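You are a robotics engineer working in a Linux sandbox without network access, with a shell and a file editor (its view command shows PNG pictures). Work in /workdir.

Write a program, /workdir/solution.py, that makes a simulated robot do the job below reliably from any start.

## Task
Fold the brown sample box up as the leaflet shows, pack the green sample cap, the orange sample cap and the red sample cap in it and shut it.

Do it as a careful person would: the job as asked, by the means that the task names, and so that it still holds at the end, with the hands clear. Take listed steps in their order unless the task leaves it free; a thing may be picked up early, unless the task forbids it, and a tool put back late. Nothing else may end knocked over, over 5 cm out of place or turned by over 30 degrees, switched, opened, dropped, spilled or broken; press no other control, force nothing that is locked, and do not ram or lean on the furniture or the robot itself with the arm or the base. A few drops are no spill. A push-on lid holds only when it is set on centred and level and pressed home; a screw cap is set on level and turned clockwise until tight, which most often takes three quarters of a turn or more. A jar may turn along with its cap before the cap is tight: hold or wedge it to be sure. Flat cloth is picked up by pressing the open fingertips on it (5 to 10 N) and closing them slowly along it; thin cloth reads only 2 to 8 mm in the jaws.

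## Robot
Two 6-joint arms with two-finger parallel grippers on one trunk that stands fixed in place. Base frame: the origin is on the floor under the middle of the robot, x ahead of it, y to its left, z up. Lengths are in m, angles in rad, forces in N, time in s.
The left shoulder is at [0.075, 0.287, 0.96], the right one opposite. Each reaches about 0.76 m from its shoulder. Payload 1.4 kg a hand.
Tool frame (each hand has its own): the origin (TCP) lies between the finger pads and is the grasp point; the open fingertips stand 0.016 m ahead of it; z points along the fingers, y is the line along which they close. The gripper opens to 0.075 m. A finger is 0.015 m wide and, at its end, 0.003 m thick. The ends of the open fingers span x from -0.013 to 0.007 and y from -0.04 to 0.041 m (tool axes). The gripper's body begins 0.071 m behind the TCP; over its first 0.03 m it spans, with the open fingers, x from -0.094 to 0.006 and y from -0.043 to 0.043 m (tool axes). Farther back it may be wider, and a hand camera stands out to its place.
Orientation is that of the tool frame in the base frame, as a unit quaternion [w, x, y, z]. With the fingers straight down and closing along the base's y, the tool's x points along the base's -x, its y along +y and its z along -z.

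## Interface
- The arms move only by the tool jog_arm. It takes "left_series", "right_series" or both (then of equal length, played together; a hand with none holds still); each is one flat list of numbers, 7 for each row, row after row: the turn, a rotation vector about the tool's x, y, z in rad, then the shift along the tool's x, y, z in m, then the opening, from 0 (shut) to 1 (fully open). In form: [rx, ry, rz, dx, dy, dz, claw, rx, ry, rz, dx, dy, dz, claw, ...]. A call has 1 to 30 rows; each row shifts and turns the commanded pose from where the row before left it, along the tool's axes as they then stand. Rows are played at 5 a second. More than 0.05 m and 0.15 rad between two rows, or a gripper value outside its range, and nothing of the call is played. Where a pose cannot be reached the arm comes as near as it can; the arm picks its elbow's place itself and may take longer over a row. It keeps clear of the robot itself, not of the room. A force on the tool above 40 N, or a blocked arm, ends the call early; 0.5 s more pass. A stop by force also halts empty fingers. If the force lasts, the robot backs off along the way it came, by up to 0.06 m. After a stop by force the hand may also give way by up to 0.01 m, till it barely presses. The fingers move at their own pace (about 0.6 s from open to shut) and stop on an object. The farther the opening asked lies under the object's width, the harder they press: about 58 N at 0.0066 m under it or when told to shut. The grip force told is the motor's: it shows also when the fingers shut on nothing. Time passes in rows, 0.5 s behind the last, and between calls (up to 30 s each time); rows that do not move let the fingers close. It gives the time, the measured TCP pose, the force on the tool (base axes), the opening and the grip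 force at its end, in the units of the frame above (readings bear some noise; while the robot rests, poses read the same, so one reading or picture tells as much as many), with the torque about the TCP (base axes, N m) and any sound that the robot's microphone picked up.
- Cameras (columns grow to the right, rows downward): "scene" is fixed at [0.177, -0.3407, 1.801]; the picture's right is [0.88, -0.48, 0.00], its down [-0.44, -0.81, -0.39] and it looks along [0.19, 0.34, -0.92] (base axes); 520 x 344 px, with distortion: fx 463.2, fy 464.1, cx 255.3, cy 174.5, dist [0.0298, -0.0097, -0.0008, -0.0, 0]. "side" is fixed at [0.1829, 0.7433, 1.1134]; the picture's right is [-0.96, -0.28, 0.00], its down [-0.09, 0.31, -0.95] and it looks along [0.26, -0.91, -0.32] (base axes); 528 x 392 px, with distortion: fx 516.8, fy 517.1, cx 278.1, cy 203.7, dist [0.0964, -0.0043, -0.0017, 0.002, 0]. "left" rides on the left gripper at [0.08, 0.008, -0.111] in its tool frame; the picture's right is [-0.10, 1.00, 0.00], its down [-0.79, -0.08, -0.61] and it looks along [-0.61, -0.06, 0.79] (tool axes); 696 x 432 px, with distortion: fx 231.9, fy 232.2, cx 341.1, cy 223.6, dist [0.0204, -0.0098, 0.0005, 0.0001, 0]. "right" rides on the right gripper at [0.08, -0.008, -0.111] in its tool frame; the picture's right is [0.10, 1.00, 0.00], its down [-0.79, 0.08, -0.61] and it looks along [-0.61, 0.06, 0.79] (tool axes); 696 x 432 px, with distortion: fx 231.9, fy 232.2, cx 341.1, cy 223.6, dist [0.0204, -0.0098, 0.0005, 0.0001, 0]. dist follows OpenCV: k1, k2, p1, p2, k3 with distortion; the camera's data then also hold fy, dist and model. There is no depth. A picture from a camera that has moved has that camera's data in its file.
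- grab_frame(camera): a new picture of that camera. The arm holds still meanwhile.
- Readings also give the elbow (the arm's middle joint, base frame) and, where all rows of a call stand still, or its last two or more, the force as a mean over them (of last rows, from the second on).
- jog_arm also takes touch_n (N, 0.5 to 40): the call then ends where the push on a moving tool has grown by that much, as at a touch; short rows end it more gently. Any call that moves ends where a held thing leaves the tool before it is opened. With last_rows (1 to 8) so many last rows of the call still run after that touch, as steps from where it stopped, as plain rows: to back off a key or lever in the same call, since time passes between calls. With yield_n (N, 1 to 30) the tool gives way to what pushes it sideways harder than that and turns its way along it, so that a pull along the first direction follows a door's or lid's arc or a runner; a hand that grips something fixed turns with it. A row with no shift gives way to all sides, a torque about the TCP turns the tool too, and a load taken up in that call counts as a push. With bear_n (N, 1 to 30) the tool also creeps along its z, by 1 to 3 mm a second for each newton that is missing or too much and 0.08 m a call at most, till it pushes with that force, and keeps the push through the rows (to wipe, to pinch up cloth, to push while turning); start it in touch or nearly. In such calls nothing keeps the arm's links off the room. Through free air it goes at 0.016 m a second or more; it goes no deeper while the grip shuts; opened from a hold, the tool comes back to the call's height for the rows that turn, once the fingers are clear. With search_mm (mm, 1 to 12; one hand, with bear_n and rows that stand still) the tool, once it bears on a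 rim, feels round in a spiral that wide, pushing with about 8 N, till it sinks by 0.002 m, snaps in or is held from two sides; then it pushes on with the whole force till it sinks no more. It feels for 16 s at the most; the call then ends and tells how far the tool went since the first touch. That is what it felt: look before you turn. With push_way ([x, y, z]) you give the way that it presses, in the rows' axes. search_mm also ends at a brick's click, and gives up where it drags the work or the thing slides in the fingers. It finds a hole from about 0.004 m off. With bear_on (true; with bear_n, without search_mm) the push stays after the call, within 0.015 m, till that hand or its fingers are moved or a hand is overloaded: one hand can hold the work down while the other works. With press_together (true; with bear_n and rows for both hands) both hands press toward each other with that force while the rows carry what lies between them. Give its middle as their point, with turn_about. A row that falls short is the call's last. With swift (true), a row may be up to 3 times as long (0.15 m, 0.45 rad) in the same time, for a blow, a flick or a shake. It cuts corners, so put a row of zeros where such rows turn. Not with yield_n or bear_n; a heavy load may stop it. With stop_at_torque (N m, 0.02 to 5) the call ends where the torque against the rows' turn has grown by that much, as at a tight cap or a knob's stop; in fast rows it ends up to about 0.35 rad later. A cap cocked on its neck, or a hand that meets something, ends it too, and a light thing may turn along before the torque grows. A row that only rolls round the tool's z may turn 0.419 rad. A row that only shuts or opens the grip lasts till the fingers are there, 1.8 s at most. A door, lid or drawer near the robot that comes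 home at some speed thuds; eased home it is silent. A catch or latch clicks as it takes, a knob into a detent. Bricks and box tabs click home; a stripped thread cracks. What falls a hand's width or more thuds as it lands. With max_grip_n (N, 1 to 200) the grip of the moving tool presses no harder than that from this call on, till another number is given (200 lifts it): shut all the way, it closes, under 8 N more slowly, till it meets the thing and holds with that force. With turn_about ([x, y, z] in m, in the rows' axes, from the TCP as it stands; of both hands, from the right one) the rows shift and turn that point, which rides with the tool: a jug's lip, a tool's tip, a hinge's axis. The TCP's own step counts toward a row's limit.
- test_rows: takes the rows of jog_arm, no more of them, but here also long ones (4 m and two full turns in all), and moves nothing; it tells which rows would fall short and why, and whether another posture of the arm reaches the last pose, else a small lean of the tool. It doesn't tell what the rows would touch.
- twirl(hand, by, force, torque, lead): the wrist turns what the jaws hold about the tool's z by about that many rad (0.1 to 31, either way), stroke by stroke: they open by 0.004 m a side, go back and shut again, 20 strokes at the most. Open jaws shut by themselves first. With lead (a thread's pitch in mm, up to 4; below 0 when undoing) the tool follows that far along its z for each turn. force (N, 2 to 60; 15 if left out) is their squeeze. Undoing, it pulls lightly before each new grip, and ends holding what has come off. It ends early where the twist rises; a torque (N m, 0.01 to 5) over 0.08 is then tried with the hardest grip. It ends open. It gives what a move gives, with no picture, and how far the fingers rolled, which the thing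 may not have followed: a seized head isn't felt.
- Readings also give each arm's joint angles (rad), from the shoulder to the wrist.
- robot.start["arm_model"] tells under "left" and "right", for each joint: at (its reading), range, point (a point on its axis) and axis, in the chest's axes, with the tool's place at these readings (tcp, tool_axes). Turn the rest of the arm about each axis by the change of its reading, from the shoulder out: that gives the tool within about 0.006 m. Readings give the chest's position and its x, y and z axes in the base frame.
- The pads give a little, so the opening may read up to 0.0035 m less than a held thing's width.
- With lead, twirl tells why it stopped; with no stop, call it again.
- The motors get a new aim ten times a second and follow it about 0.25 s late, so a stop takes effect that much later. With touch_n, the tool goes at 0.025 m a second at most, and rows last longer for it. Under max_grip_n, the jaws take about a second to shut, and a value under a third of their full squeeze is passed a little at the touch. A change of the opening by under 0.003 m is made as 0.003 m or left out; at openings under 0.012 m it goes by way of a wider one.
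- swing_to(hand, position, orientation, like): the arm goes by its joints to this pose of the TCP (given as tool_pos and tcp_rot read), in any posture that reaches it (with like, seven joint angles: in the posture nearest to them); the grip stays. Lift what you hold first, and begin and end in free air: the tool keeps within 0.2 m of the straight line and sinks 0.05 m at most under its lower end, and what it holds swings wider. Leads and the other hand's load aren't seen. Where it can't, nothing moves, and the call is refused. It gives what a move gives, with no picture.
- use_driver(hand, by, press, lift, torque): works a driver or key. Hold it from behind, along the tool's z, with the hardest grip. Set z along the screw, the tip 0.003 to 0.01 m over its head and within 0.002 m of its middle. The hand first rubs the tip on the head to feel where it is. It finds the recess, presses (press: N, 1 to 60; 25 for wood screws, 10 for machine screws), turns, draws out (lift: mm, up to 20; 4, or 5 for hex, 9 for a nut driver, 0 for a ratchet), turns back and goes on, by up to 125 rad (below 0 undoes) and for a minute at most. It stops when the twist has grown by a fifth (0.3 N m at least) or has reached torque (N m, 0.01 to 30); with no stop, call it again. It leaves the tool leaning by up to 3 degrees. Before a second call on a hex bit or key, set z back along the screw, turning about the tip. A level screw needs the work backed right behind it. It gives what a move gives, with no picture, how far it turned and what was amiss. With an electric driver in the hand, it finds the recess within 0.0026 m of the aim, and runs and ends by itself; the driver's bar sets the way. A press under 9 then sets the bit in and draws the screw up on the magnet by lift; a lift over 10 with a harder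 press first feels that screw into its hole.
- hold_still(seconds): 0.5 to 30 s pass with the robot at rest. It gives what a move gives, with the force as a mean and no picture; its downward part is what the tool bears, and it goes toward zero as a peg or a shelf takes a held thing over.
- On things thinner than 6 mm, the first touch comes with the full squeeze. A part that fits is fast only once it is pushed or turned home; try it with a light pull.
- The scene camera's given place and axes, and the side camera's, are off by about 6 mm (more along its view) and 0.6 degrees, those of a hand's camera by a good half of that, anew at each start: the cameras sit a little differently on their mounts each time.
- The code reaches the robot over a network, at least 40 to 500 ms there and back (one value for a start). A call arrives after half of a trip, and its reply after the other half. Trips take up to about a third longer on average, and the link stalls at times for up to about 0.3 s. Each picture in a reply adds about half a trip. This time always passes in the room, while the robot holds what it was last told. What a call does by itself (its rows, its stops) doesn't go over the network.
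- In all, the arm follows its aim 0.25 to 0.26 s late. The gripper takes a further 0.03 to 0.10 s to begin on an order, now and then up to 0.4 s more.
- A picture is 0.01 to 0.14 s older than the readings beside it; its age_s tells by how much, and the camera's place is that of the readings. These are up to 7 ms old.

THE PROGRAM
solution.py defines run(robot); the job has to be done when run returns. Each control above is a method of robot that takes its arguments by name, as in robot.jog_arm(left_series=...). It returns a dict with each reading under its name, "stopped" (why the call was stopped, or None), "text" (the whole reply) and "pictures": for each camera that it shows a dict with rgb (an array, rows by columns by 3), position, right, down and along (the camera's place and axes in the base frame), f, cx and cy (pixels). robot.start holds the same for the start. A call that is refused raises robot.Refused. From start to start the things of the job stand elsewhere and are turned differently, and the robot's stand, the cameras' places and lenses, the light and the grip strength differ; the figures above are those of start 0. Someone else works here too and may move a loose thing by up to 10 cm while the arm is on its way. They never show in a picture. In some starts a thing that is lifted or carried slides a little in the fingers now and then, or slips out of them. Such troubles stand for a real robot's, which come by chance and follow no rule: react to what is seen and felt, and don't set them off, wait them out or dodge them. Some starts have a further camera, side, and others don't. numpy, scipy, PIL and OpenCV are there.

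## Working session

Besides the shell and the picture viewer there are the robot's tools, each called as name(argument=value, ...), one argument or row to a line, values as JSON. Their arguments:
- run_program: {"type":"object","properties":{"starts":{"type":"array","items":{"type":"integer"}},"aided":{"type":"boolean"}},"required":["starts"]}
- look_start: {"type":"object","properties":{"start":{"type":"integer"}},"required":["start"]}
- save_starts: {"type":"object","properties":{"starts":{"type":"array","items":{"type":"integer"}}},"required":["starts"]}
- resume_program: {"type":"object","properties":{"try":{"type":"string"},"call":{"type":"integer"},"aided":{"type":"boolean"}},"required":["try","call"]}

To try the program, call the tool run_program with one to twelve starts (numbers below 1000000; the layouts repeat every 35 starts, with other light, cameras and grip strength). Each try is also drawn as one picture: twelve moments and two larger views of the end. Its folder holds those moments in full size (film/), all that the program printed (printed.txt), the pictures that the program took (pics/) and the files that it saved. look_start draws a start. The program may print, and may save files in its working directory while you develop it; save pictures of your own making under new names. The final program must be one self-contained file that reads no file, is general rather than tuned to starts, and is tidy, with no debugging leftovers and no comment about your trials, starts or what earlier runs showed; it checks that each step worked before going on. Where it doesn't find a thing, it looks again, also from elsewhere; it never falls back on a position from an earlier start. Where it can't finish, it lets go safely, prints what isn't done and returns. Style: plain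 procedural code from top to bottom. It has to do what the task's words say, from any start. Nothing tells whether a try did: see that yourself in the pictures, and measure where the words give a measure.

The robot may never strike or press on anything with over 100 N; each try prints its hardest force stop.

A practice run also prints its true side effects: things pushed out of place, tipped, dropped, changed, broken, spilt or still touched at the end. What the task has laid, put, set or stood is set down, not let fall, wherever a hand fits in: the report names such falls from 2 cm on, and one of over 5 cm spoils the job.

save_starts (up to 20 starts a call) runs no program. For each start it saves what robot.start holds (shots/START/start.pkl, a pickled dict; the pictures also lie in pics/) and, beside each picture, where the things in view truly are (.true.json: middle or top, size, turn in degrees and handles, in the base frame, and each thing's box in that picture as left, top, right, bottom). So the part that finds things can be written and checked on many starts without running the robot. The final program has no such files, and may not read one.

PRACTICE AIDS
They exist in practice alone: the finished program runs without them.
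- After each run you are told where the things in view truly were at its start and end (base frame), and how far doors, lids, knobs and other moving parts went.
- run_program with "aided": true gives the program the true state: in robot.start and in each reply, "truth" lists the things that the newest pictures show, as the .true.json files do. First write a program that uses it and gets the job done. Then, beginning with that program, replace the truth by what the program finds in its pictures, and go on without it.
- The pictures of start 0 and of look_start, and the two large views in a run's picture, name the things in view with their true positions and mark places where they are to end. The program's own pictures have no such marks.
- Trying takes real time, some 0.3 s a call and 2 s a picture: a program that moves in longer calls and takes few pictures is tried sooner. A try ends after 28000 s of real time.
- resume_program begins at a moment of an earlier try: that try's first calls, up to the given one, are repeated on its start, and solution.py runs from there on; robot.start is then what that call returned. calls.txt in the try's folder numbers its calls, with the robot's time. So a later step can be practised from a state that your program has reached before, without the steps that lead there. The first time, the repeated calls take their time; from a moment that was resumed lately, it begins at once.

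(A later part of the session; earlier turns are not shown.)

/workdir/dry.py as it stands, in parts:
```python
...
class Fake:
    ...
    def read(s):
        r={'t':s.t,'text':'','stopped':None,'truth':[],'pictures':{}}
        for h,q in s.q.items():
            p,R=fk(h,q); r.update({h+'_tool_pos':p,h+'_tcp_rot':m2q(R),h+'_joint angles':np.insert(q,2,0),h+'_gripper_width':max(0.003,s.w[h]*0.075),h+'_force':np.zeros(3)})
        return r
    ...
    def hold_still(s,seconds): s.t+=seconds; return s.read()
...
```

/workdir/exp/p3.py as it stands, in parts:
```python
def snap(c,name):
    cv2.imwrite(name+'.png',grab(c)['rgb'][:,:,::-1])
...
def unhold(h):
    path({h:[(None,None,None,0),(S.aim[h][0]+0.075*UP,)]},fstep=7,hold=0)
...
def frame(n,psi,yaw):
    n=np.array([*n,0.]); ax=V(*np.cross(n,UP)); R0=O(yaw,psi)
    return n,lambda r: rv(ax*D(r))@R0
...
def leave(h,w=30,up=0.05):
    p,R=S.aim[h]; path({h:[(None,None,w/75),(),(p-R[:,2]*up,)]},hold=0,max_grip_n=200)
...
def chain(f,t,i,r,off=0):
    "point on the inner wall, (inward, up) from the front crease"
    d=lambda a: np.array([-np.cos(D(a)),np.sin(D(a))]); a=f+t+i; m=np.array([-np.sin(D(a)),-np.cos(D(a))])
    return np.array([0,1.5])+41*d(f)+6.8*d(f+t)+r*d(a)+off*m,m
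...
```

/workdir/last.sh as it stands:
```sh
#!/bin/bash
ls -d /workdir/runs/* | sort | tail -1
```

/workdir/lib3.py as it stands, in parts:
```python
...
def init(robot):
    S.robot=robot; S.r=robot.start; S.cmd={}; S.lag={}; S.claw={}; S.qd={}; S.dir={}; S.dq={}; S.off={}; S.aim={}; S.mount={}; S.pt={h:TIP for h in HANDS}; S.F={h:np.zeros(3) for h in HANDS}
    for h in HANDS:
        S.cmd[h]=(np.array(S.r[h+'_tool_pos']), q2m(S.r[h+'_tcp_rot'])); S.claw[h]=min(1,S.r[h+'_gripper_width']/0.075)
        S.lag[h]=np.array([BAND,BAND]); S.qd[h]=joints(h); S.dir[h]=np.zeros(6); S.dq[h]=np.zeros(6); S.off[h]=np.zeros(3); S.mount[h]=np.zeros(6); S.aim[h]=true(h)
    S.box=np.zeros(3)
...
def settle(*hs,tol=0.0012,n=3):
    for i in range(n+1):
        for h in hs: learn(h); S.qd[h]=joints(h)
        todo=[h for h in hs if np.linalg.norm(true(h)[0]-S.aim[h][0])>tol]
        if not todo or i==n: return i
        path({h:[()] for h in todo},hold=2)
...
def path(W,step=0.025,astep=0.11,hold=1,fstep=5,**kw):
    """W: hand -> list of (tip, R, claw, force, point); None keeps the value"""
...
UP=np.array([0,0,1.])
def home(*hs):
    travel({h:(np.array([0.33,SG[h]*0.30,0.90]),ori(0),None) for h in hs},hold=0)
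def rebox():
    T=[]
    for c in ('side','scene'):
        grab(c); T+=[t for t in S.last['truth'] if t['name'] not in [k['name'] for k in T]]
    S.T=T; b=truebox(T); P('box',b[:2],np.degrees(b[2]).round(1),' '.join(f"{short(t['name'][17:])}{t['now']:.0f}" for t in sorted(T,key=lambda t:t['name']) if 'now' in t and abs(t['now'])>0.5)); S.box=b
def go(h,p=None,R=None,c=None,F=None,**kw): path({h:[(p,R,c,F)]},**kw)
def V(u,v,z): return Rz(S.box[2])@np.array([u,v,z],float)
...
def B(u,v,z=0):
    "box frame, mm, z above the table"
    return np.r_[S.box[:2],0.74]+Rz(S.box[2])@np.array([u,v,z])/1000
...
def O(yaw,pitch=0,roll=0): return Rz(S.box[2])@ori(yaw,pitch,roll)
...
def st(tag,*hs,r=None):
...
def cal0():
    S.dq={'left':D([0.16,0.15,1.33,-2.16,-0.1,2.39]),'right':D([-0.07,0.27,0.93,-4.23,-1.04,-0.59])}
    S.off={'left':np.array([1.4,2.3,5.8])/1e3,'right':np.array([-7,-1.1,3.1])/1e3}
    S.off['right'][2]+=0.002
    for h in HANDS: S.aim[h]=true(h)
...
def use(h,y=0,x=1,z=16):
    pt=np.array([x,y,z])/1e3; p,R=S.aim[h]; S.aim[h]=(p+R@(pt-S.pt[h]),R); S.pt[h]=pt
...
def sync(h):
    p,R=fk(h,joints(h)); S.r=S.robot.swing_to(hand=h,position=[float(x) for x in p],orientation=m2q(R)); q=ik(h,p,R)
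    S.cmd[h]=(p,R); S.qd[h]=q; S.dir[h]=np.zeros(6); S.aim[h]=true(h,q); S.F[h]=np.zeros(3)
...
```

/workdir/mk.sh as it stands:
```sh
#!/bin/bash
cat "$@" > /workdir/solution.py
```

View /workdir/start0/pics/000_scene.png

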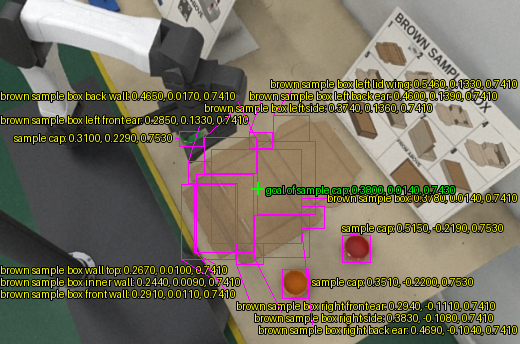

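```bash
cd /workdir; cat mont.py; python3 -c "
import cv2,numpy as np
a=[cv2.imread('runs/035_start0/'+n) for n in ('level.png','down.png','pics/276_side.png')]
a=[cv2.resize(x[100:330,130:430],None,fx=2,fy=2,interpolation=cv2.INTER_CUBIC) for x in a]
b=cv2.imread('runs/035_start0/squeezed.png'); b=cv2.resize(b[100:330,190:490],None,fx=2,fy=2,interpolation=cv2.INTER_CUBIC)
cv2.imwrite('v/a.png',np.vstack([np.hstack(a[:2]),np.hstack([a[2],b])]))"; cat runs/035_start0/printed.txt | tail; cat shots/0/pics/*scene*.true.json | head -150
```

```text
import sys,glob
from PIL import Image, ImageDraw
def mont(files,out='v/m.png',cols=3,scale=1.0,rot=False,crop=None):
    ims=[Image.open(f).convert('RGB') for f in files]
    if crop: ims=[i.crop(crop) for i in ims]
    w=int(max(i.width for i in ims)*scale);h=int(max(i.height for i in ims)*scale)
    W=Image.new('RGB',(w*cols,h*((len(ims)+cols-1)//cols)))
    for k,(f,im) in enumerate(zip(files,ims)):
        im=im.resize((int(im.width*scale),int(im.height*scale)),Image.LANCZOS)
        ImageDraw.Draw(im).text((3,3),f.split('/')[-1],fill=(255,255,0))
        W.paste(im,((k%cols)*w,(k//cols)*h))
    W.save(out)
if __name__=='__main__':
    mont(sys.argv[3:],cols=int(sys.argv[1]),scale=float(sys.argv[2]))
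{"time_s": 0.0, "things": [{"name": "brown sample box", "centre": [0.378, 0.014, 0.741], "size": [0.203, 0.133, 0.003], "yaw": -88.0, "tilt": 0, "foot_top_z": [0.74, 0.743], "box": [211, 149, 301, 243]}, {"name": "sample cap", "centre": [0.31, 0.229, 0.753], "size": [0.058, 0.058, 0.026], "yaw": -104.0, "tilt": 0, "foot_top_z": [0.74, 0.766], "box": [179, 131, 203, 146]}, {"name": "brown sample box inside", "top": [0.38, 0.014, 0.743], "size": [0.176, 0.096], "yaw": -88.0}, {"name": "sample cap", "centre": [0.351, -0.22, 0.753], "size": [0.058, 0.058, 0.026], "yaw": 77.0, "tilt": 0, "foot_top_z": [0.74, 0.766], "box": [282, 269, 308, 298]}, {"name": "sample cap", "centre": [0.515, -0.219, 0.753], "size": [0.058, 0.058, 0.026], "yaw": 14.0, "tilt": 0, "foot_top_z": [0.74, 0.766], "box": [342, 235, 370, 262]}, {"name": "brown sample box left front ear", "centre": [0.285, 0.133, 0.741], "handles": [[0.266, 0.123, 0.741]], "moves": "turns", "axis": [-0.04, 1.0, 0.0], "pivot": [0.31, 0.134, 0.741], "now": 0.0, "shut_open": [90.0, 0.0], "box": [188, 161, 211, 183]}, {"name": "brown sample box wall top", "centre": [0.267, 0.01, 0.741], "moves": "turns", "axis": [-0.04, 1.0, 0.0], "pivot": [0.271, 0.01, 0.741], "now": -0.0, "shut_open": [90.0, 0.0], "box": [194, 183, 237, 252]}, {"name": "brown sample box inner wall", "centre": [0.244, 0.009, 0.741], "handles": [[0.232, 0.009, 0.741]], "moves": "turns", "axis": [-0.04, 1.0, 0.0], "pivot": [0.264, 0.01, 0.741], "now": 0.0, "shut_open": [90.0, 0.0], "box": [181, 184, 235, 259]}, {"name": "brown sample box front wall", "centre": [0.291, 0.011, 0.741], "moves": "turns", "axis": [-0.04, 1.0, 0.0], "pivot": [0.312, 0.012, 0.741], "now": -0.0, "shut_open": [90.0, 0.0], "box": [196, 174, 253, 252]}, {"name": "brown sample box left side",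 "centre": [0.374, 0.136, 0.741], "moves": "turns", "axis": [1.0, 0.04, 0.0], "pivot": [0.374, 0.115, 0.741], "now": 0.0, "shut_open": [90.0, 0.0], "box": [204, 137, 256, 173]}, {"name": "brown sample box right front ear", "centre": [0.294, -0.111, 0.741], "handles": [[0.274, -0.108, 0.741]], "moves": "turns", "axis": [-0.04, 1.0, 0.0], "pivot": [0.32, -0.111, 0.741], "now": 0.0, "shut_open": [90.0, 0.0], "box": [236, 243, 263, 264]}, {"name": "brown sample box left back ear", "centre": [0.46, 0.139, 0.741], "handles": [[0.478, 0.131, 0.741]], "moves": "turns", "axis": [0.04, -1.0, 0.0], "pivot": [0.437, 0.139, 0.741], "now": 0.0, "shut_open": [90.0, 0.0], "box": [249, 132, 272, 148]}, {"name": "brown sample box back wall", "centre": [0.465, 0.017, 0.741], "moves": "turns", "axis": [0.04, -1.0, 0.0], "pivot": [0.445, 0.017, 0.741], "now": -0.0, "shut_open": [90.0, 0.0], "box": [257, 141, 315, 214]}, {"name": "brown sample box right side", "centre": [0.383, -0.108, 0.741], "moves": "turns", "axis": [-1.0, -0.04, 0.0], "pivot": [0.382, -0.087, 0.741], "now": 0.0, "shut_open": [90.0, 0.0], "box": [254, 215, 309, 257]}, {"name": "brown sample box right back ear", "centre": [0.469, -0.104, 0.741], "handles": [[0.486, -0.1, 0.741]], "moves": "turns", "axis": [0.04, -1.0, 0.0], "pivot": [0.446, -0.106, 0.741], "now": 0.0, "shut_open": [90.0, 0.0], "box": [301, 206, 324, 228]}, {"name": "brown sample box left lid wing", "centre": [0.546, 0.133, 0.741], "handles": [[0.554, 0.143, 0.741]], "moves": "turns", "axis": [1.0, 0.04, 0.0], "pivot": [0.544, 0.117, 0.741], "now": 0.0, "shut_open": [90.0, 0.0], "box": [273, 115, 309, 141]}]}
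```

View /workdir/v/a.png

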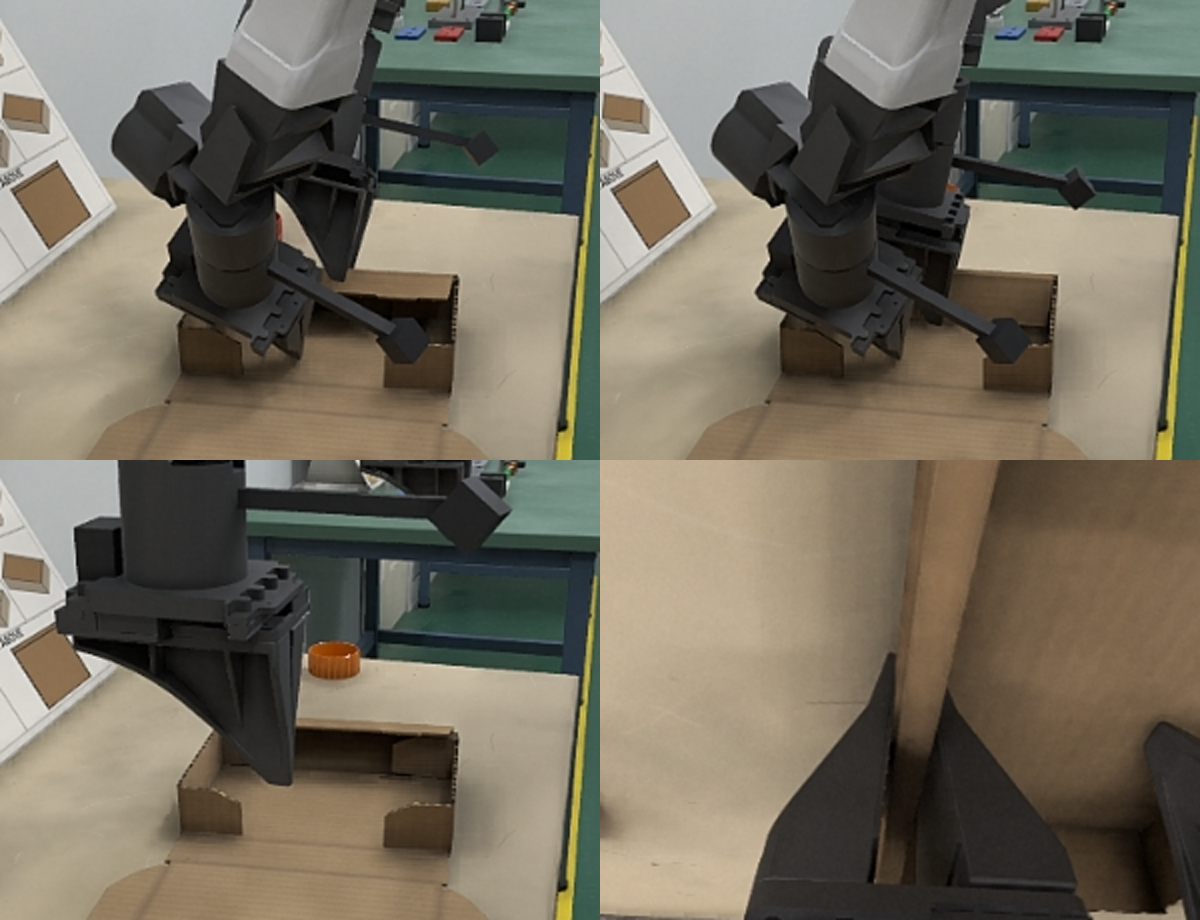

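```bash
cd /workdir; python3 -c "
import pickle
L=pickle.load(open('runs/035_start0/log.pkl','rb'))
for c,r in L:
    T=r.get('truth',[])
    print(round(r['t'],1),r['left_tool_pos'],r['right_tool_pos'],r['right_gripper_width'],{t['name'][17:]:t['now'] for t in T if 'now' in t and ('wall' in t['name'])})
print(L[-5][1]['text'])
"; cat runs/035_start0/calls.txt | tail -25; cat runs/035_start0/printed.txt
```

```text
468.3 [0.3959, 0.0428, 0.7515] [0.4006, -0.1667, 0.8245] 0.0452 {'back wall': 0.4, 'inner wall': 0.3, 'wall top': 19.7, 'front wall': 51.2}
470.0 [0.3959, 0.0428, 0.7515] [0.3956, -0.1431, 0.7866] 0.0452 {'inner wall': 0.3, 'back wall': 0.4, 'wall top': 19.7, 'front wall': 51.2}
472.6 [0.3959, 0.0428, 0.7515] [0.3858, -0.0807, 0.8018] 0.0449 {'wall top': 26.0, 'inner wall': 2.0, 'front wall': 88.5, 'back wall': 0.4}
475.5 [0.3959, 0.0427, 0.7515] [0.3816, -0.0621, 0.7871] 0.0394 {'wall top': 82.7, 'inner wall': 10.3, 'front wall': 90.9, 'back wall': 0.4}
479.0 [0.396, 0.0427, 0.7515] [0.383, -0.0559, 0.7592] 0.0296 {'inner wall': 50.5, 'front wall': 90.6, 'wall top': 97.9, 'back wall': 0.4}
481.7 [0.396, 0.0427, 0.7515] [0.3853, -0.0638, 0.7596] 0.0156 {'inner wall': 95.6, 'front wall': 89.0, 'wall top': 74.2, 'back wall': 0.4}
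483.4 [0.396, 0.0426, 0.7515] [0.3853, -0.0668, 0.7599] 0.0085 {'front wall': 89.9, 'inner wall': 109.4, 'wall top': 70.8, 'back wall': 0.3}
485.0 [0.396, 0.0426, 0.7515] [0.3852, -0.0664, 0.76] 0.0085 {'front wall': 89.9, 'inner wall': 109.4, 'wall top': 70.8, 'back wall': 0.3}
487.3 [0.396, 0.0426, 0.7515] [0.3798, -0.0671, 0.811] 0.0347 {'wall top': 70.0, 'inner wall': 107.9, 'front wall': 89.6, 'back wall': 0.3}
489.9 [0.396, 0.0425, 0.7515] [0.3291, -0.3079, 0.9193] 0.0347 {'back wall': 0.3, 'inner wall': 107.7, 'front wall': 89.6, 'wall top': 70.0}
492.9 [0.3995, 0.0411, 0.83] [0.3248, -0.3082, 0.9203] 0.0347 {'back wall': 0.1, 'inner wall': 62.8, 'front wall': 52.5, 'wall top': 53.1}
495.4 [0.3329, 0.2985, 0.9154] [0.3245, -0.3082, 0.9202] 0.0347 {'wall top': 53.1, 'back wall': 0.1, 'inner wall': 62.8, 'front wall': 52.5}
t: 485.0
left_tool_pos: [0.396, 0.0426, 0.7515]
left_tcp_rot: [0.127, 0.116, 0.935, -0.31]
left_force: [-1.9, 2.3, 20.1]
left_moment: [-0.1, 0.01, -0.02]
left_gripper_width: 0.0
left_gripper_force: 43.5
left_joint angles: [0.435, 0.724, 0.0, 1.988, -0.054, 1.066, 0.312]
left_elbow: [0.2371, 0.2181, 1.1579]
right_tool_pos: [0.3852, -0.0664, 0.76]
right_tcp_rot: [0.077, -0.049, 0.996, -0.011]
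right_force: [2.6, 2.7, -2.5]
right_moment: [-0.08, 0.2, -0.02]
right_gripper_width: 0.0085
right_gripper_force: 31.7
right_joint angles: [0.611, 0.77, 0.0, 1.656, 0.597, 1.672, 0.506]
right_elbow: [0.2271, -0.183, 1.15]
right joints allow a turn about the tool's z of: [1.571, -2.618]
chest position: [-0.0001, -0.0001, 0.96]
chest axes: [[1.0, 0.0, 0.0003], [0.0, 1.0, 0.0], [-0.0003, 0.0, 1.0]]
202 452.8 s grab_frame
203 459.8 s hold_still
204 462.3 s jog_arm
205 464.2 s jog_arm
206 465.3 s swing_to
207 465.6 s grab_frame
208 466.2 s grab_frame
209 468.3 s jog_arm
210 470.0 s jog_arm
211 472.6 s jog_arm
212 475.5 s jog_arm
213 475.9 s grab_frame
214 479.0 s jog_arm
215 479.3 s grab_frame
216 481.7 s jog_arm
217 483.4 s jog_arm
218 483.8 s grab_frame
219 485.0 s jog_arm
220 487.3 s jog_arm
221 489.9 s jog_arm
222 491.2 s swing_to
223 492.9 s jog_arm
224 495.4 s jog_arm
225 495.8 s grab_frame
226 496.4 s grab_frame
```

```bash
cd /workdir; cat > exp/e27.py <<'EOF'
def run(robot):
    if 'left_tool_pos' not in robot.start: robot.start=robot.hold_still(seconds=0.5)
    init(robot); cal0(); sync('right'); rebox(); h='right'
    use(h,0,5); R=O(-90,12); Q=lambda z,u=-63.3: B(u,0,z)
    go(h,Q(54),R,c=0.4,hold=2); go(h,Q(28),step=0.01,hold=2); settle(h); st('around',h)
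    go(h,c=0,hold=2,max_grip_n=15); st('squeezed',h)
    for F in (5,10,15,20):
        go(h,Q(24),F=-F*UP,fstep=3,hold=2); st('pull',h)
    snap(h,'pulled')
    go(h,F=0,hold=0); leave(h,w=35,up=0.035); st('free',h)
    go(h,Q(54),c=0,hold=3,max_grip_n=200); settle(h); st('over',h)
    for F in (5,10,15,20):
        go(h,Q(44),F=-F*UP,fstep=3,step=0.005,hold=2); st('press',h)
    go(h,F=0,hold=0); go(h,Q(70)); st('free',h)
    home('right'); sync('left'); unhold('left'); home('left'); rebox()
EOF
./mk.sh lib3.py exp/p3.py exp/e27.py
```

```text
(no output)
```

resume_program(
  try="035_start0",
  call=220,
  aided=true,
)

```text
start 0: the program ran to its end; ended at 531 s after 29 calls; force stops 0; side effects: none; picture: runs/036_start0/film.png
truly, at the start (base frame, m): brown sample box middle [0.378, 0.014, 0.741], turned -88.0 degrees; sample cap middle [0.31, 0.229, 0.753], turned -104.0 degrees; brown sample box inside top [0.38, 0.014, 0.743], turned -88.0 degrees; sample cap middle [0.351, -0.22, 0.753], turned 77.0 degrees; sample cap middle [0.515, -0.219, 0.753], turned 14.0 degrees; brown sample box left front ear middle [0.285, 0.133, 0.741], turned to 0.0 degrees (shut 90.0, open 0.0); brown sample box wall top middle [0.267, 0.01, 0.741], turned to -0.0 degrees (shut 90.0, open 0.0); brown sample box inner wall middle [0.244, 0.009, 0.741], turned to 0.0 degrees (shut 90.0, open 0.0); brown sample box front wall middle [0.291, 0.011, 0.741], turned to -0.0 degrees (shut 90.0, open 0.0); brown sample box left side middle [0.374, 0.136, 0.741], turned to 0.0 degrees (shut 90.0, open 0.0); brown sample box right front ear middle [0.294, -0.111, 0.741], turned to 0.0 degrees (shut 90.0, open 0.0); brown sample box left back ear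 middle [0.46, 0.139, 0.741], turned to 0.0 degrees (shut 90.0, open 0.0); brown sample box back wall middle [0.465, 0.017, 0.741], turned to -0.0 degrees (shut 90.0, open 0.0); brown sample box right side middle [0.383, -0.108, 0.741], turned to 0.0 degrees (shut 90.0, open 0.0); brown sample box right back ear middle [0.469, -0.104, 0.741], turned to 0.0 degrees (shut 90.0, open 0.0); brown sample box left lid wing middle [0.546, 0.133, 0.741], turned to 0.0 degrees (shut 90.0, open 0.0)
truly, at the end (base frame, m): brown sample box middle [0.381, 0.003, 0.741], turned 6.0 degrees; sample cap middle [0.248, 0.419, 0.753], turned -133.0 degrees; brown sample box inside top [0.381, 0.004, 0.743], turned 6.0 degrees; sample cap middle [0.459, -0.331, 0.753], turned 77.0 degrees; sample cap middle [0.515, -0.219, 0.753], turned 14.0 degrees; brown sample box lid flap middle [0.354, 0.248, 0.742], turned to -0.0 degrees (shut 90.0, open 0.0); brown sample box lid middle [0.362, 0.171, 0.742], turned to -0.1 degrees (shut 90.0, open 0.0); brown sample box left lid wing middle [0.25, 0.161, 0.742], turned to 0.2 degrees (shut 90.0, open 0.0); brown sample box right lid wing middle [0.473, 0.186, 0.742], turned to 0.3 degrees (shut 90.0, open 0.0); brown sample box wall top middle [0.391, -0.088, 0.777], turned to 53.9 degrees (shut 90.0, open 0.0); brown sample box inner wall middle [0.389, -0.067, 0.784], turned to 62.8 degrees (shut 90.0, open 0.0); brown sample box back wall middle [0.371, 0.089, 0.742], turned to 0.1 degrees (shut 90.0, open 0.0); brown sample box left front ear middle [0.312, -0.069, 0.763], turned to 88.1 degrees (shut 90.0, open 0.0); brown sample box front wall middle [0.39, -0.076, 0.758], turned to 51.4 degrees (shut 90.0, open 0.0); brown sample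 box left back ear middle [0.296, 0.059, 0.762], turned to 83.6 degrees (shut 90.0, open 0.0); brown sample box right back ear middle [0.452, 0.076, 0.762], turned to 85.3 degrees (shut 90.0, open 0.0)
truly, parts that move: brown sample box left front ear turns from 90 (shut) to 0 (open) degrees: 0 at the start, 0 to 98.5 on the way, 88.1 at the end; brown sample box wall top turns from 90 (shut) to 0 (open) degrees: -0 at the start, -0 to 97.9 on the way, 53.9 at the end; brown sample box inner wall turns from 90 (shut) to 0 (open) degrees: 0 at the start, 0 to 109.4 on the way, 62.8 at the end; brown sample box front wall turns from 90 (shut) to 0 (open) degrees: -0 at the start, -0 to 90.9 on the way, 51.4 at the end; brown sample box left side turns from 90 (shut) to 0 (open) degrees: 0 at the start, 0 to 90.7 on the way, 88.6 at the end; brown sample box right front ear turns from 90 (shut) to 0 (open) degrees: 0 at the start, 0 to 96.1 on the way, 88.1 at the end; brown sample box left back ear turns from 90 (shut) to 0 (open) degrees: 0 at the start, 0 to 83.7 on the way, 83.6 at the end; brown sample box back wall turns from 90 (shut) to 0 (open) degrees: -0 at the start, -0 to 0.4 on the way, 0.1 at the end
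```

```bash
cd /workdir; cat $(./last.sh)/out.txt
```

```text
box [0.3808 0.003 ] 96.3 FW90 IW108 LBE84 LFE90 LS88 RBE85 RFE90 RS88 WT70
around     t493 r[-63.    0.8  28.8] e[0.3 0.8 0.8] r[0.1 0.2 0.1] w30 g0 F[-0.  1.  2.] FW90 IW108 LBE84 LFE90 LS88 RBE85 RFE90 RS88 WT70 box[0. 0.] 0.0
squeezed   t495 r[-62.5  -0.1  28.4] e[ 0.8 -0.1  0.4] r[ 0.3 -0.1  0.1] w15 g4 F[-0.  1.  3.] FW88 IW92 LBE84 LFE89 LS88 RBE85 RFE89 RS88 WT70 box[-0. -0.] -0.1
pull       t496 r[-63.1   0.2  28.4] e[0.2 0.2 4.4] r[ 0.1 -0.   0.1] w10 g20 F[-1.  1. 11.] FW90 IW102 LBE84 LFE90 LS88 RBE85 RFE90 RS88 WT70 box[-0. -0.] -0.1
pull       t498 r[-62.9   1.2  27.9] e[0.4 1.2 3.9] r[-0.   0.   0.2] w10 g19 F[-0.  1. 16.] FW90 IW103 LBE84 LFE90 LS88 RBE85 RFE90 RS88 WT70 box[-0. -0.] -0.1
pull       t500 r[-64.    1.5  27.5] e[-0.7  1.5  3.5] r[-0.1  0.1 -0. ] w10 g19 F[-1.  1. 22.] FW90 IW103 LBE84 LFE90 LS88 RBE85 RFE90 RS88 WT70 box[-0. -0.] -0.1
pull       t501 r[-63.5   2.2  27.3] e[-0.2  2.2  3.3] r[-0.1  0.2  0.1] w10 g18 F[-2.  0. 27.] FW90 IW103 LBE84 LFE90 LS88 RBE85 RFE90 RS88 WT70 box[-0. -0.] -0.1
free       t506 r[-64.8   6.2  56.3] e[-1.5 -1.1 -1.9] r[ 0.2 -0.3 -0.2] w35 g0 F[ 0. -0. -2.] FW53 IW63 LBE84 LFE88 LS88 RBE85 RFE88 RS88 WT54 box[-0. -0.] 0.0
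over       t512 r[-64.3   2.1  51.4] e[-1.   2.1 -2.6] r[-0.2  0.3 -0. ] w0 g42 F[ 1.  0. -2.] FW52 IW63 LBE84 LFE88 LS88 RBE85 RFE88 RS88 WT54 box[-0. -0.] 0.0
press      t514 r[-63.5  -0.2  42.5] e[-0.2 -0.2 -1.5] r[-0.2  0.1  0. ] w0 g42 F[-1.  0.  5.] FW51 IW67 LBE84 LFE88 LS90 RBE85 RFE88 RS90 WT57 box[-0. -0.] 0.0
press      t515 r[-63.6  -0.1  42.2] e[-0.3 -0.1 -1.8] r[-0.2  0.1  0. ] w0 g42 F[-0.  1. 13.] FW51 IW67 LBE84 LFE88 LS90 RBE85 RFE88 RS90 WT57 box[-0. -0.] 0.0
press      t517 r[-64.    0.6  41.8] e[-0.7  0.6 -2.2] r[-0.3  0.2  0. ] w0 g42 F[-0.  0. 18.] FW51 IW67 LBE84 LFE88 LS90 RBE85 RFE88 RS90 WT57 box[-0. -0.] 0.0
press      t519 r[-64.3   0.4  41.8] e[-1.   0.4 -2.2] r[-0.4  0.1  0. ] w0 g42 F[-1. -0. 22.] FW51 IW67 LBE84 LFE88 LS90 RBE85 RFE88 RS90 WT57 box[-0. -0.] 0.0
free       t522 r[-61.4  -5.5  74.3] e[ 1.9 -5.5  4.3] r[ 0.7 -0.9 -0.1] w0 g42 F[-1.  0. -2.] FW51 IW63 LBE84 LFE88 LS89 RBE85 RFE88 RS89 WT54 box[-0. -0.] 0.2
box [0.3813 0.003 ] 96.5 FW51 IW63 LBE84 LFE88 RBE85 WT54
```

```bash
cd /workdir; python3 -c "
import pickle,numpy as np
L=pickle.load(open('runs/035_start0/log.pkl','rb'))
for k in (3,4,5,6,8):
  c,r=L[k]
  print(r['t'])
  for t in r['truth']:
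    if t['name'][17:] in('front wall','wall top','inner wall','left front ear','right front ear','') and 'sample box' in t['name']: print('  ',{a:b for a,b in t.items() if a not in('box','moves','shut_open')})
"; ls v | head -80
```

```text
475.5
   {'name': 'brown sample box', 'centre': [0.381, 0.003, 0.741], 'size': [0.203, 0.133, 0.003], 'yaw': 6.0, 'tilt': 0, 'foot_top_z': [0.74, 0.743]}
   {'name': 'brown sample box wall top', 'centre': [0.388, -0.059, 0.783], 'axis': [-0.99, -0.11, 0.0], 'pivot': [0.388, -0.062, 0.782], 'now': 82.7}
   {'name': 'brown sample box inner wall', 'centre': [0.385, -0.036, 0.782], 'handles': [[0.384, -0.024, 0.781]], 'axis': [-0.99, -0.11, 0.0], 'pivot': [0.387, -0.056, 0.783], 'now': 10.3}
   {'name': 'brown sample box front wall', 'centre': [0.388, -0.063, 0.762], 'axis': [-0.99, -0.11, 0.0], 'pivot': [0.388, -0.063, 0.741], 'now': 90.9}
   {'name': 'brown sample box left front ear', 'centre': [0.311, -0.065, 0.763], 'handles': [[0.33, -0.059, 0.755]], 'axis': [-0.04, 0.0, 1.0], 'pivot': [0.286, -0.071, 0.763], 'now': 98.5}
   {'name': 'brown sample box right front ear', 'centre': [0.464, -0.048, 0.763], 'handles': [[0.444, -0.049, 0.759]], 'axis': [-0.03, 0.0, -1.0], 'pivot': [0.489, -0.048, 0.763], 'now': 96.1}
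479.0
   {'name': 'brown sample box', 'centre': [0.381, 0.003, 0.741], 'size': [0.203, 0.133, 0.003], 'yaw': 6.0, 'tilt': 0, 'foot_top_z': [0.74, 0.743]}
   {'name': 'brown sample box inner wall', 'centre': [0.386, -0.046, 0.764], 'handles': [[0.386, -0.039, 0.754]], 'axis': [-0.99, -0.11, 0.0], 'pivot': [0.387, -0.056, 0.781], 'now': 50.5}
   {'name': 'brown sample box front wall', 'centre': [0.388, -0.063, 0.762], 'axis': [-0.99, -0.11, 0.0], 'pivot': [0.388, -0.063, 0.741], 'now': 90.6}
   {'name': 'brown sample box wall top', 'centre': [0.388, -0.059, 0.782], 'axis': [-0.99, -0.11, 0.0], 'pivot': [0.388, -0.063, 0.782], 'now': 97.9}
   {'name': 'brown sample box left front ear', 'centre': [0.313, -0.067, 0.762], 'handles': [[0.332, -0.064, 0.753]], 'axis': [0.01, 0.0, 1.0], 'pivot': [0.287, -0.071, 0.763], 'now': 92.4}
   {'name': 'brown sample box right front ear', 'centre': [0.463, -0.05, 0.762], 'handles': [[0.443, -0.052, 0.757]], 'axis': [0.01, 0.0, -1.0], 'pivot': [0.488, -0.048, 0.763], 'now': 92.3}
481.7
   {'name': 'brown sample box', 'centre': [0.381, 0.003, 0.741], 'size': [0.203, 0.133, 0.003], 'yaw': 6.0, 'tilt': 0, 'foot_top_z': [0.74, 0.743]}
   {'name': 'brown sample box inner wall', 'centre': [0.387, -0.053, 0.765], 'handles': [[0.387, -0.051, 0.753]], 'axis': [-0.99, -0.11, 0.0], 'pivot': [0.388, -0.057, 0.784], 'now': 95.6}
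   {'name': 'brown sample box front wall', 'centre': [0.388, -0.063, 0.762], 'axis': [-0.99, -0.11, 0.0], 'pivot': [0.388, -0.063, 0.741], 'now': 89.0}
   {'name': 'brown sample box wall top', 'centre': [0.388, -0.06, 0.784], 'axis': [-0.99, -0.11, 0.0], 'pivot': [0.388, -0.064, 0.782], 'now': 74.2}
   {'name': 'brown sample box left front ear', 'centre': [0.312, -0.068, 0.763], 'handles': [[0.332, -0.066, 0.755]], 'axis': [-0.02, 0.0, 1.0], 'pivot': [0.286, -0.071, 0.763], 'now': 89.5}
   {'name': 'brown sample box right front ear', 'centre': [0.464, -0.051, 0.762], 'handles': [[0.444, -0.054, 0.759]], 'axis': [-0.02, 0.0, -1.0], 'pivot': [0.489, -0.048, 0.763], 'now': 89.5}
483.4
   {'name': 'brown sample box', 'centre': [0.381, 0.003, 0.741], 'size': [0.203, 0.133, 0.003], 'yaw': 6.0, 'tilt': 0, 'foot_top_z': [0.74, 0.743]}
   {'name': 'brown sample box front wall', 'centre': [0.388, -0.063, 0.762], 'axis': [-0.99, -0.11, 0.0], 'pivot': [0.388, -0.063, 0.741], 'now': 89.9}
   {'name': 'brown sample box inner wall', 'centre': [0.388, -0.057, 0.765], 'handles': [[0.388, -0.057, 0.752]], 'axis': [-0.99, -0.11, 0.0], 'pivot': [0.388, -0.057, 0.785], 'now': 109.4}
   {'name': 'brown sample box wall top', 'centre': [0.388, -0.06, 0.784], 'axis': [-0.99, -0.11, 0.0], 'pivot': [0.388, -0.063, 0.782], 'now': 70.8}
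   {'name': 'brown sample box left front ear', 'centre': [0.312, -0.068, 0.763], 'handles': [[0.332, -0.066, 0.755]], 'axis': [-0.03, 0.0, 1.0], 'pivot': [0.286, -0.071, 0.763], 'now': 89.6}
   {'name': 'brown sample box right front ear', 'centre': [0.464, -0.051, 0.763], 'handles': [[0.444, -0.054, 0.759]], 'axis': [-0.03, 0.0, -1.0], 'pivot': [0.489, -0.048, 0.763], 'now': 89.6}
487.3
   {'name': 'brown sample box', 'centre': [0.381, 0.003, 0.741], 'size': [0.203, 0.133, 0.003], 'yaw': 6.0, 'tilt': 0, 'foot_top_z': [0.74, 0.743]}
   {'name': 'brown sample box wall top', 'centre': [0.388, -0.06, 0.784], 'axis': [-0.99, -0.11, 0.0], 'pivot': [0.388, -0.063, 0.782], 'now': 70.0}
   {'name': 'brown sample box inner wall', 'centre': [0.387, -0.056, 0.765], 'handles': [[0.387, -0.056, 0.753]], 'axis': [-0.99, -0.11, 0.0], 'pivot': [0.388, -0.057, 0.785], 'now': 107.9}
   {'name': 'brown sample box front wall', 'centre': [0.388, -0.063, 0.762], 'axis': [-0.99, -0.11, 0.0], 'pivot': [0.388, -0.063, 0.741], 'now': 89.6}
   {'name': 'brown sample box left front ear', 'centre': [0.312, -0.069, 0.763], 'handles': [[0.332, -0.066, 0.755]], 'axis': [-0.03, 0.0, 1.0], 'pivot': [0.286, -0.071, 0.763], 'now': 89.5}
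   {'name': 'brown sample box right front ear', 'centre': [0.464, -0.052, 0.763], 'handles': [[0.444, -0.054, 0.759]], 'axis': [-0.03, 0.0, -1.0], 'pivot': [0.489, -0.048, 0.763], 'now': 89.5}
a.png
all.png
all2.png
allside.png
m.png
s0_left.png
s0_right.png
s0_scene.png
s0_side.png
```

```bash
cd /workdir; cat > exp/e28.py <<'EOF'
def rollover(h,v,psi,r=27):
    n,R=frame((-1,0),psi,-90); k=-np.sign(R(0)[:,1]@V(*n)); x=5; pt=lambda w: np.array([x,k*(w/2+1.5),16])/1e3
    def wp(f,t,i,lean,w,F,off=3):
        p,m=chain(f,t,i,r,off); return (B(-66.7+p[0],v,p[1]),R(-lean),w/75,-V(m[0],0,m[1])*F,pt(w))
    a=wp(52,16,0,50,45,0,14); use(h,k*24,x); go(h,a[0]+V(-0.02,0,0.04),a[1],a[2],hold=0); go(h,a[0],hold=2); st('start',h)
    path({h:[wp(55,20,0,50,45,0),wp(72,22,0,48,45,1.5),wp(90,25,0,45,45,3)]},step=0.012,hold=1); st('upright',h)
    path({h:[wp(90,42,0,42,45,4.5),wp(90,60,0,38,45,4.5),wp(90,75,0,30,42,5),wp(90,90,0,22,40,5.5)]},step=0.01,hold=1); st('level',h)
    lo=lambda z,w,lean,F: (B(-66.7+w,v,z),R(-lean),w/75,-F*UP,pt(w))
    path({h:[lo(36,35,12,6),lo(26,33,4,5),lo(19,31,0,3)]},step=0.008,hold=2,max_grip_n=40); st('down',h)
    for w,z in ((26,18),(21,17),(16,16)):
        path({h:[lo(z,w,0,2)]},step=0.008,hold=1); st('in',h)
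    path({h:[lo(16,10,0,2)]},step=0.008,hold=0,max_grip_n=12)
    go(h,c=0,hold=4); st('squeezed',h)
    for F in (6,10,14,18,22):
        go(h,F=-F*UP,fstep=3,hold=2); st('pull',h)
    go(h,F=0,hold=0); leave(h,w=35); st('free',h)
def run(robot):
    if 'left_tool_pos' not in robot.start: robot.start=robot.hold_still(seconds=0.5)
    init(robot); cal0(); sync('right'); rebox()
    rollover('right',0,12); home('right'); sync('left'); unhold('left'); home('left'); rebox()
EOF
./mk.sh lib3.py exp/p3.py exp/e28.py
```

```text
(no output)
```

resume_program(
  try="034_start0",
  call=205,
  aided=true,
)

```text
start 0: the program ran to its end; ended at 507 s after 26 calls; force stops 0; side effects: none; picture: runs/037_start0/film.png
truly, at the start (base frame, m): brown sample box middle [0.378, 0.014, 0.741], turned -88.0 degrees; sample cap middle [0.31, 0.229, 0.753], turned -104.0 degrees; brown sample box inside top [0.38, 0.014, 0.743], turned -88.0 degrees; sample cap middle [0.351, -0.22, 0.753], turned 77.0 degrees; sample cap middle [0.515, -0.219, 0.753], turned 14.0 degrees; brown sample box left front ear middle [0.285, 0.133, 0.741], turned to 0.0 degrees (shut 90.0, open 0.0); brown sample box wall top middle [0.267, 0.01, 0.741], turned to -0.0 degrees (shut 90.0, open 0.0); brown sample box inner wall middle [0.244, 0.009, 0.741], turned to 0.0 degrees (shut 90.0, open 0.0); brown sample box front wall middle [0.291, 0.011, 0.741], turned to -0.0 degrees (shut 90.0, open 0.0); brown sample box left side middle [0.374, 0.136, 0.741], turned to 0.0 degrees (shut 90.0, open 0.0); brown sample box right front ear middle [0.294, -0.111, 0.741], turned to 0.0 degrees (shut 90.0, open 0.0); brown sample box left back ear middle [0.46, 0.139,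 0.741], turned to 0.0 degrees (shut 90.0, open 0.0); brown sample box back wall middle [0.465, 0.017, 0.741], turned to -0.0 degrees (shut 90.0, open 0.0); brown sample box right side middle [0.383, -0.108, 0.741], turned to 0.0 degrees (shut 90.0, open 0.0); brown sample box right back ear middle [0.469, -0.104, 0.741], turned to 0.0 degrees (shut 90.0, open 0.0); brown sample box left lid wing middle [0.546, 0.133, 0.741], turned to 0.0 degrees (shut 90.0, open 0.0)
truly, at the end (base frame, m): brown sample box middle [0.378, 0.01, 0.741], turned 5.0 degrees; sample cap middle [0.248, 0.419, 0.753], turned -133.0 degrees; brown sample box inside top [0.378, 0.012, 0.743], turned 5.0 degrees; sample cap middle [0.459, -0.331, 0.753], turned 77.0 degrees; sample cap middle [0.515, -0.219, 0.753], turned 14.0 degrees; brown sample box lid flap middle [0.355, 0.256, 0.742], turned to 0.0 degrees (shut 90.0, open 0.0); brown sample box lid middle [0.362, 0.179, 0.742], turned to 0.0 degrees (shut 90.0, open 0.0); brown sample box left lid wing middle [0.25, 0.171, 0.742], turned to 0.3 degrees (shut 90.0, open 0.0); brown sample box right lid wing middle [0.473, 0.192, 0.742], turned to 0.3 degrees (shut 90.0, open 0.0); brown sample box back wall middle [0.37, 0.097, 0.741], turned to -0.0 degrees (shut 90.0, open 0.0); brown sample box wall top middle [0.386, -0.08, 0.777], turned to 56.9 degrees (shut 90.0, open 0.0); brown sample box inner wall middle [0.385, -0.063, 0.793], turned to 31.7 degrees (shut 90.0, open 0.0); brown sample box left back ear middle [0.293, 0.068, 0.762], turned to 83.6 degrees (shut 90.0, open 0.0); brown sample box left front ear middle [0.308, -0.06, 0.763], turned to 89.1 degrees (shut 90.0, open 0.0); brown sample box front wall middle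 [0.385, -0.069, 0.758], turned to 52.4 degrees (shut 90.0, open 0.0); brown sample box right back ear middle [0.45, 0.082, 0.762], turned to 85.3 degrees (shut 90.0, open 0.0)
truly, parts that move: brown sample box left front ear turns from 90 (shut) to 0 (open) degrees: 0 at the start, 0 to 98.4 on the way, 89.1 at the end; brown sample box wall top turns from 90 (shut) to 0 (open) degrees: -0 at the start, -0 to 98.5 on the way, 56.9 at the end; brown sample box inner wall turns from 90 (shut) to 0 (open) degrees: 0 at the start, 0 to 57.7 on the way, 31.7 at the end; brown sample box front wall turns from 90 (shut) to 0 (open) degrees: -0 at the start, -0 to 90.9 on the way, 52.4 at the end; brown sample box left side turns from 90 (shut) to 0 (open) degrees: 0 at the start, 0 to 90.8 on the way, 88.6 at the end; brown sample box right front ear turns from 90 (shut) to 0 (open) degrees: 0 at the start, 0 to 96.2 on the way, 89.1 at the end; brown sample box left back ear turns from 90 (shut) to 0 (open) degrees: 0 at the start, 0 to 83.7 on the way, 83.6 at the end; brown sample box back wall turns from 90 (shut) to 0 (open) degrees: -0 at the start, -0 to 0.4 on the way, -0 at the end
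```

```bash
cd /workdir; cat $(./last.sh)/out.txt
```

```text
box [0.3808 0.003 ] 96.3 FW51 LBE84 LFE90 LS85 RBE85 RFE90 RS88 WT20
start      t470 r[-118.     3.6   57.7] e[-0.4  3.6 -2.2] r[0.2 0.4 0.2] w45 g0 F[ 0. -1.  1.] FW51 LBE84 LFE90 LS85 RBE85 RFE90 RS88 WT20 box[0. 0.] 0.0
upright    t472 r[-53.3   7.2  71.7] e[ 1.8  7.2 -2.7] r[0.6 0.7 0.8] w45 g0 F[-1. -3. -2.] FW88 IW2 LBE84 LFE90 LS85 RBE85 RFE90 RS88 WT26 box[0. 0.] 0.0
level      t475 r[-33.8   7.7  42.1] e[-0.9  7.7 -3.4] r[-0.2  1.3  0.3] w39 g1 F[-4. -2.  6.] FW91 IW10 LBE84 LFE98 LS88 RBE85 RFE96 RS88 WT84 box[0. 0.] 0.0
down       t478 r[-33.    5.8  28.6] e[2.7 5.8 9.6] r[1.  1.7 0.5] w32 g0 F[-5. -4.  9.] FW91 IW20 LBE84 LFE94 LS91 RBE85 RFE94 RS91 WT98 box[0. 0.] 0.0
in         t479 r[-39.    4.4  27.8] e[1.7 4.4 9.8] r[ 0.5  1.4 -0. ] w28 g7 F[ 1.  2. 10.] FW91 IW26 LBE84 LFE94 LS91 RBE85 RFE94 RS91 WT98 box[0. 0.] 0.0
in         t480 r[-44.6   3.9  27.8] e[ 1.1  3.9 10.8] r[0.1 0.8 0.1] w21 g10 F[ 0.  3. 10.] FW91 IW39 LBE84 LFE93 LS91 RBE85 RFE93 RS91 WT98 box[0. 0.] 0.0
  !! 481.9 ['stopped in row 2 (right hand): the held thing left the tool; the commanded pose is now the measured one']
in         t482 r[-49.7   4.6  27. ] e[0. 0. 0.] r[0. 0. 0.] w15 g49 F[ 0. -1.  2.] FW91 IW58 LBE84 LFE92 LS91 RBE85 RFE92 RS91 WT97 box[0. 0.] 0.0
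squeezed   t485 r[-53.6   3.8  26.7] e[ 3.1  3.8 10.7] r[ 0.2  0.8 -0.3] w15 g14 F[-0.  2. 14.] FW90 IW57 LBE84 LFE91 LS91 RBE85 RFE91 RS91 WT97 box[0. 0.] 0.0
pull       t487 r[-53.9   3.9  26.8] e[ 2.8  3.9 10.8] r[ 0.3  0.6 -0.1] w15 g15 F[-0.  2. 17.] FW90 IW57 LBE84 LFE91 LS91 RBE85 RFE90 RS91 WT97 box[0. 0.] 0.0
pull       t488 r[-54.3   4.6  26.4] e[ 2.4  4.6 10.4] r[ 0.2  0.7 -0.1] w15 g14 F[-2.  1. 20.] FW90 IW57 LBE84 LFE90 LS91 RBE85 RFE90 RS91 WT97 box[0. 0.] 0.0
pull       t490 r[-54.5   4.8  26.1] e[ 2.2  4.8 10.1] r[0.2 0.6 0. ] w15 g14 F[-1.  1. 24.] FW90 IW57 LBE84 LFE90 LS91 RBE85 RFE90 RS91 WT98 box[-0. -0.] 0.0
pull       t492 r[-55.5   6.5  25.1] e[1.2 6.5 9.1] r[0.  0.9 0. ] w15 g14 F[-2.  0. 27.] FW90 IW57 LBE84 LFE90 LS91 RBE85 RFE90 RS91 WT98 box[ 0. -0.] 0.2
pull       t494 r[-57.5   8.6  20.7] e[-0.8  8.6  4.7] r[-0.4  1.4 -0.1] w15 g14 F[-3.  0. 29.] FW90 IW57 LBE84 LFE90 LS91 RBE85 RFE90 RS91 WT98 box[ 0. -0.] 0.2
free       t497 r[-55.6   5.9  62.6] e[ 1.1 -4.5 -2.3] r[ 0.2 -0.7  0.1] w35 g0 F[-0. -1. -1.] FW58 IW33 LBE84 LFE89 LS89 RBE85 RFE89 RS89 WT61 box[7. 2.] -1.0
box [0.378 0.01 ] 95.2 FW52 IW32 LBE84 LFE89 RBE85 WT57
```

```bash
cd /workdir; python3 - <<'EOF'
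s=open('exp/e28.py').read()
a=s.index("    path({h:[lo(36,35,12,6)"); b=s.index("def run")
s=s[:a]+'''    path({h:[lo(36,35,12,7),lo(26,33,4,8),lo(16,32,0,8),lo(7,31,0,8)]},step=0.008,hold=2,max_grip_n=30); st('down',h)
    path({h:[lo(7,26,0,0),lo(14,26,0,0)]},step=0.008,hold=1); st('in',h)
    path({h:[lo(14,w,0,0) for w in (21,16,10)]},step=0.008,hold=1); st('in',h)
    go(h,c=0,hold=3); st('squeezed',h)
    go(h,c=0,hold=3,max_grip_n=10); st('relaxed',h)
    for F in (6,10,14,18,22):
        go(h,F=-F*UP,fstep=3,hold=2); st('pull',h)
    go(h,F=0,hold=0); leave(h,w=35); st('free',h)
'''+s[b:]
open('exp/e28.py','w').write(s)
EOF
./mk.sh lib3.py exp/p3.py exp/e28.py
```

```text
(no output)
```

resume_program(
  try="034_start0",
  call=205,
  aided=true,
)

```text
start 0: the program ran to its end; ended at 508 s after 25 calls; force stops 0; side effects: none; picture: runs/038_start0/film.png
truly, at the start (base frame, m): brown sample box middle [0.378, 0.014, 0.741], turned -88.0 degrees; sample cap middle [0.31, 0.229, 0.753], turned -104.0 degrees; brown sample box inside top [0.38, 0.014, 0.743], turned -88.0 degrees; sample cap middle [0.351, -0.22, 0.753], turned 77.0 degrees; sample cap middle [0.515, -0.219, 0.753], turned 14.0 degrees; brown sample box left front ear middle [0.285, 0.133, 0.741], turned to 0.0 degrees (shut 90.0, open 0.0); brown sample box wall top middle [0.267, 0.01, 0.741], turned to -0.0 degrees (shut 90.0, open 0.0); brown sample box inner wall middle [0.244, 0.009, 0.741], turned to 0.0 degrees (shut 90.0, open 0.0); brown sample box front wall middle [0.291, 0.011, 0.741], turned to -0.0 degrees (shut 90.0, open 0.0); brown sample box left side middle [0.374, 0.136, 0.741], turned to 0.0 degrees (shut 90.0, open 0.0); brown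 sample box right front ear middle [0.294, -0.111, 0.741], turned to 0.0 degrees (shut 90.0, open 0.0); brown sample box left back ear middle [0.46, 0.139, 0.741], turned to 0.0 degrees (shut 90.0, open 0.0); brown sample box back wall middle [0.465, 0.017, 0.741], turned to -0.0 degrees (shut 90.0, open 0.0); brown sample box right side middle [0.383, -0.108, 0.741], turned to 0.0 degrees (shut 90.0, open 0.0); brown sample box right back ear middle [0.469, -0.104, 0.741], turned to 0.0 degrees (shut 90.0, open 0.0); brown sample box left lid wing middle [0.546, 0.133, 0.741], turned to 0.0 degrees (shut 90.0, open 0.0)
truly, at the end (base frame, m): brown sample box middle [0.381, 0.003, 0.741], turned 6.0 degrees; sample cap middle [0.248, 0.419, 0.753], turned -133.0 degrees; brown sample box inside top [0.381, 0.004, 0.743], turned 6.0 degrees; sample cap middle [0.459, -0.331, 0.753], turned 77.0 degrees; sample cap middle [0.515, -0.219, 0.753], turned 14.0 degrees; brown sample box lid flap middle [0.354, 0.248, 0.742], turned to -0.0 degrees (shut 90.0, open 0.0); brown sample box lid middle [0.362, 0.171, 0.742], turned to -0.1 degrees (shut 90.0, open 0.0); brown sample box left lid wing middle [0.25, 0.161, 0.742], turned to 0.3 degrees (shut 90.0, open 0.0); brown sample box right lid wing middle [0.473, 0.186, 0.742], turned to 0.3 degrees (shut 90.0, open 0.0); brown sample box back wall middle [0.371, 0.089, 0.742], turned to 0.1 degrees (shut 90.0, open 0.0); brown sample box left front ear middle [0.312, -0.069, 0.762], turned to 89.5 degrees (shut 90.0, open 0.0); brown sample box left back ear middle [0.295, 0.059, 0.762], turned to 83.6 degrees (shut 90.0, open 0.0); brown sample box wall top middle [0.388, -0.06, 0.783], turned to 77.1 degrees (shut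 90.0, open 0.0); brown sample box front wall middle [0.388, -0.064, 0.762], turned to 89.4 degrees (shut 90.0, open 0.0); brown sample box right back ear middle [0.452, 0.076, 0.762], turned to 85.3 degrees (shut 90.0, open 0.0); brown sample box inner wall middle [0.388, -0.057, 0.764], turned to 101.6 degrees (shut 90.0, open 0.0)
truly, parts that move: brown sample box left front ear turns from 90 (shut) to 0 (open) degrees: 0 at the start, 0 to 98.6 on the way, 89.5 at the end; brown sample box wall top turns from 90 (shut) to 0 (open) degrees: -0 at the start, -0 to 97.9 on the way, 77.1 at the end; brown sample box inner wall turns from 90 (shut) to 0 (open) degrees: 0 at the start, 0 to 109.4 on the way, 101.6 at the end; brown sample box front wall turns from 90 (shut) to 0 (open) degrees: -0 at the start, -0 to 90.9 on the way, 89.4 at the end; brown sample box left side turns from 90 (shut) to 0 (open) degrees: 0 at the start, 0 to 91.1 on the way, 89.1 at the end; brown sample box right front ear turns from 90 (shut) to 0 (open) degrees: 0 at the start, 0 to 96.7 on the way, 89.5 at the end; brown sample box left back ear turns from 90 (shut) to 0 (open) degrees: 0 at the start, 0 to 83.7 on the way, 83.6 at the end; brown sample box back wall turns from 90 (shut) to 0 (open) degrees: -0 at the start, -0 to 0.7 on the way, 0.1 at the end
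```

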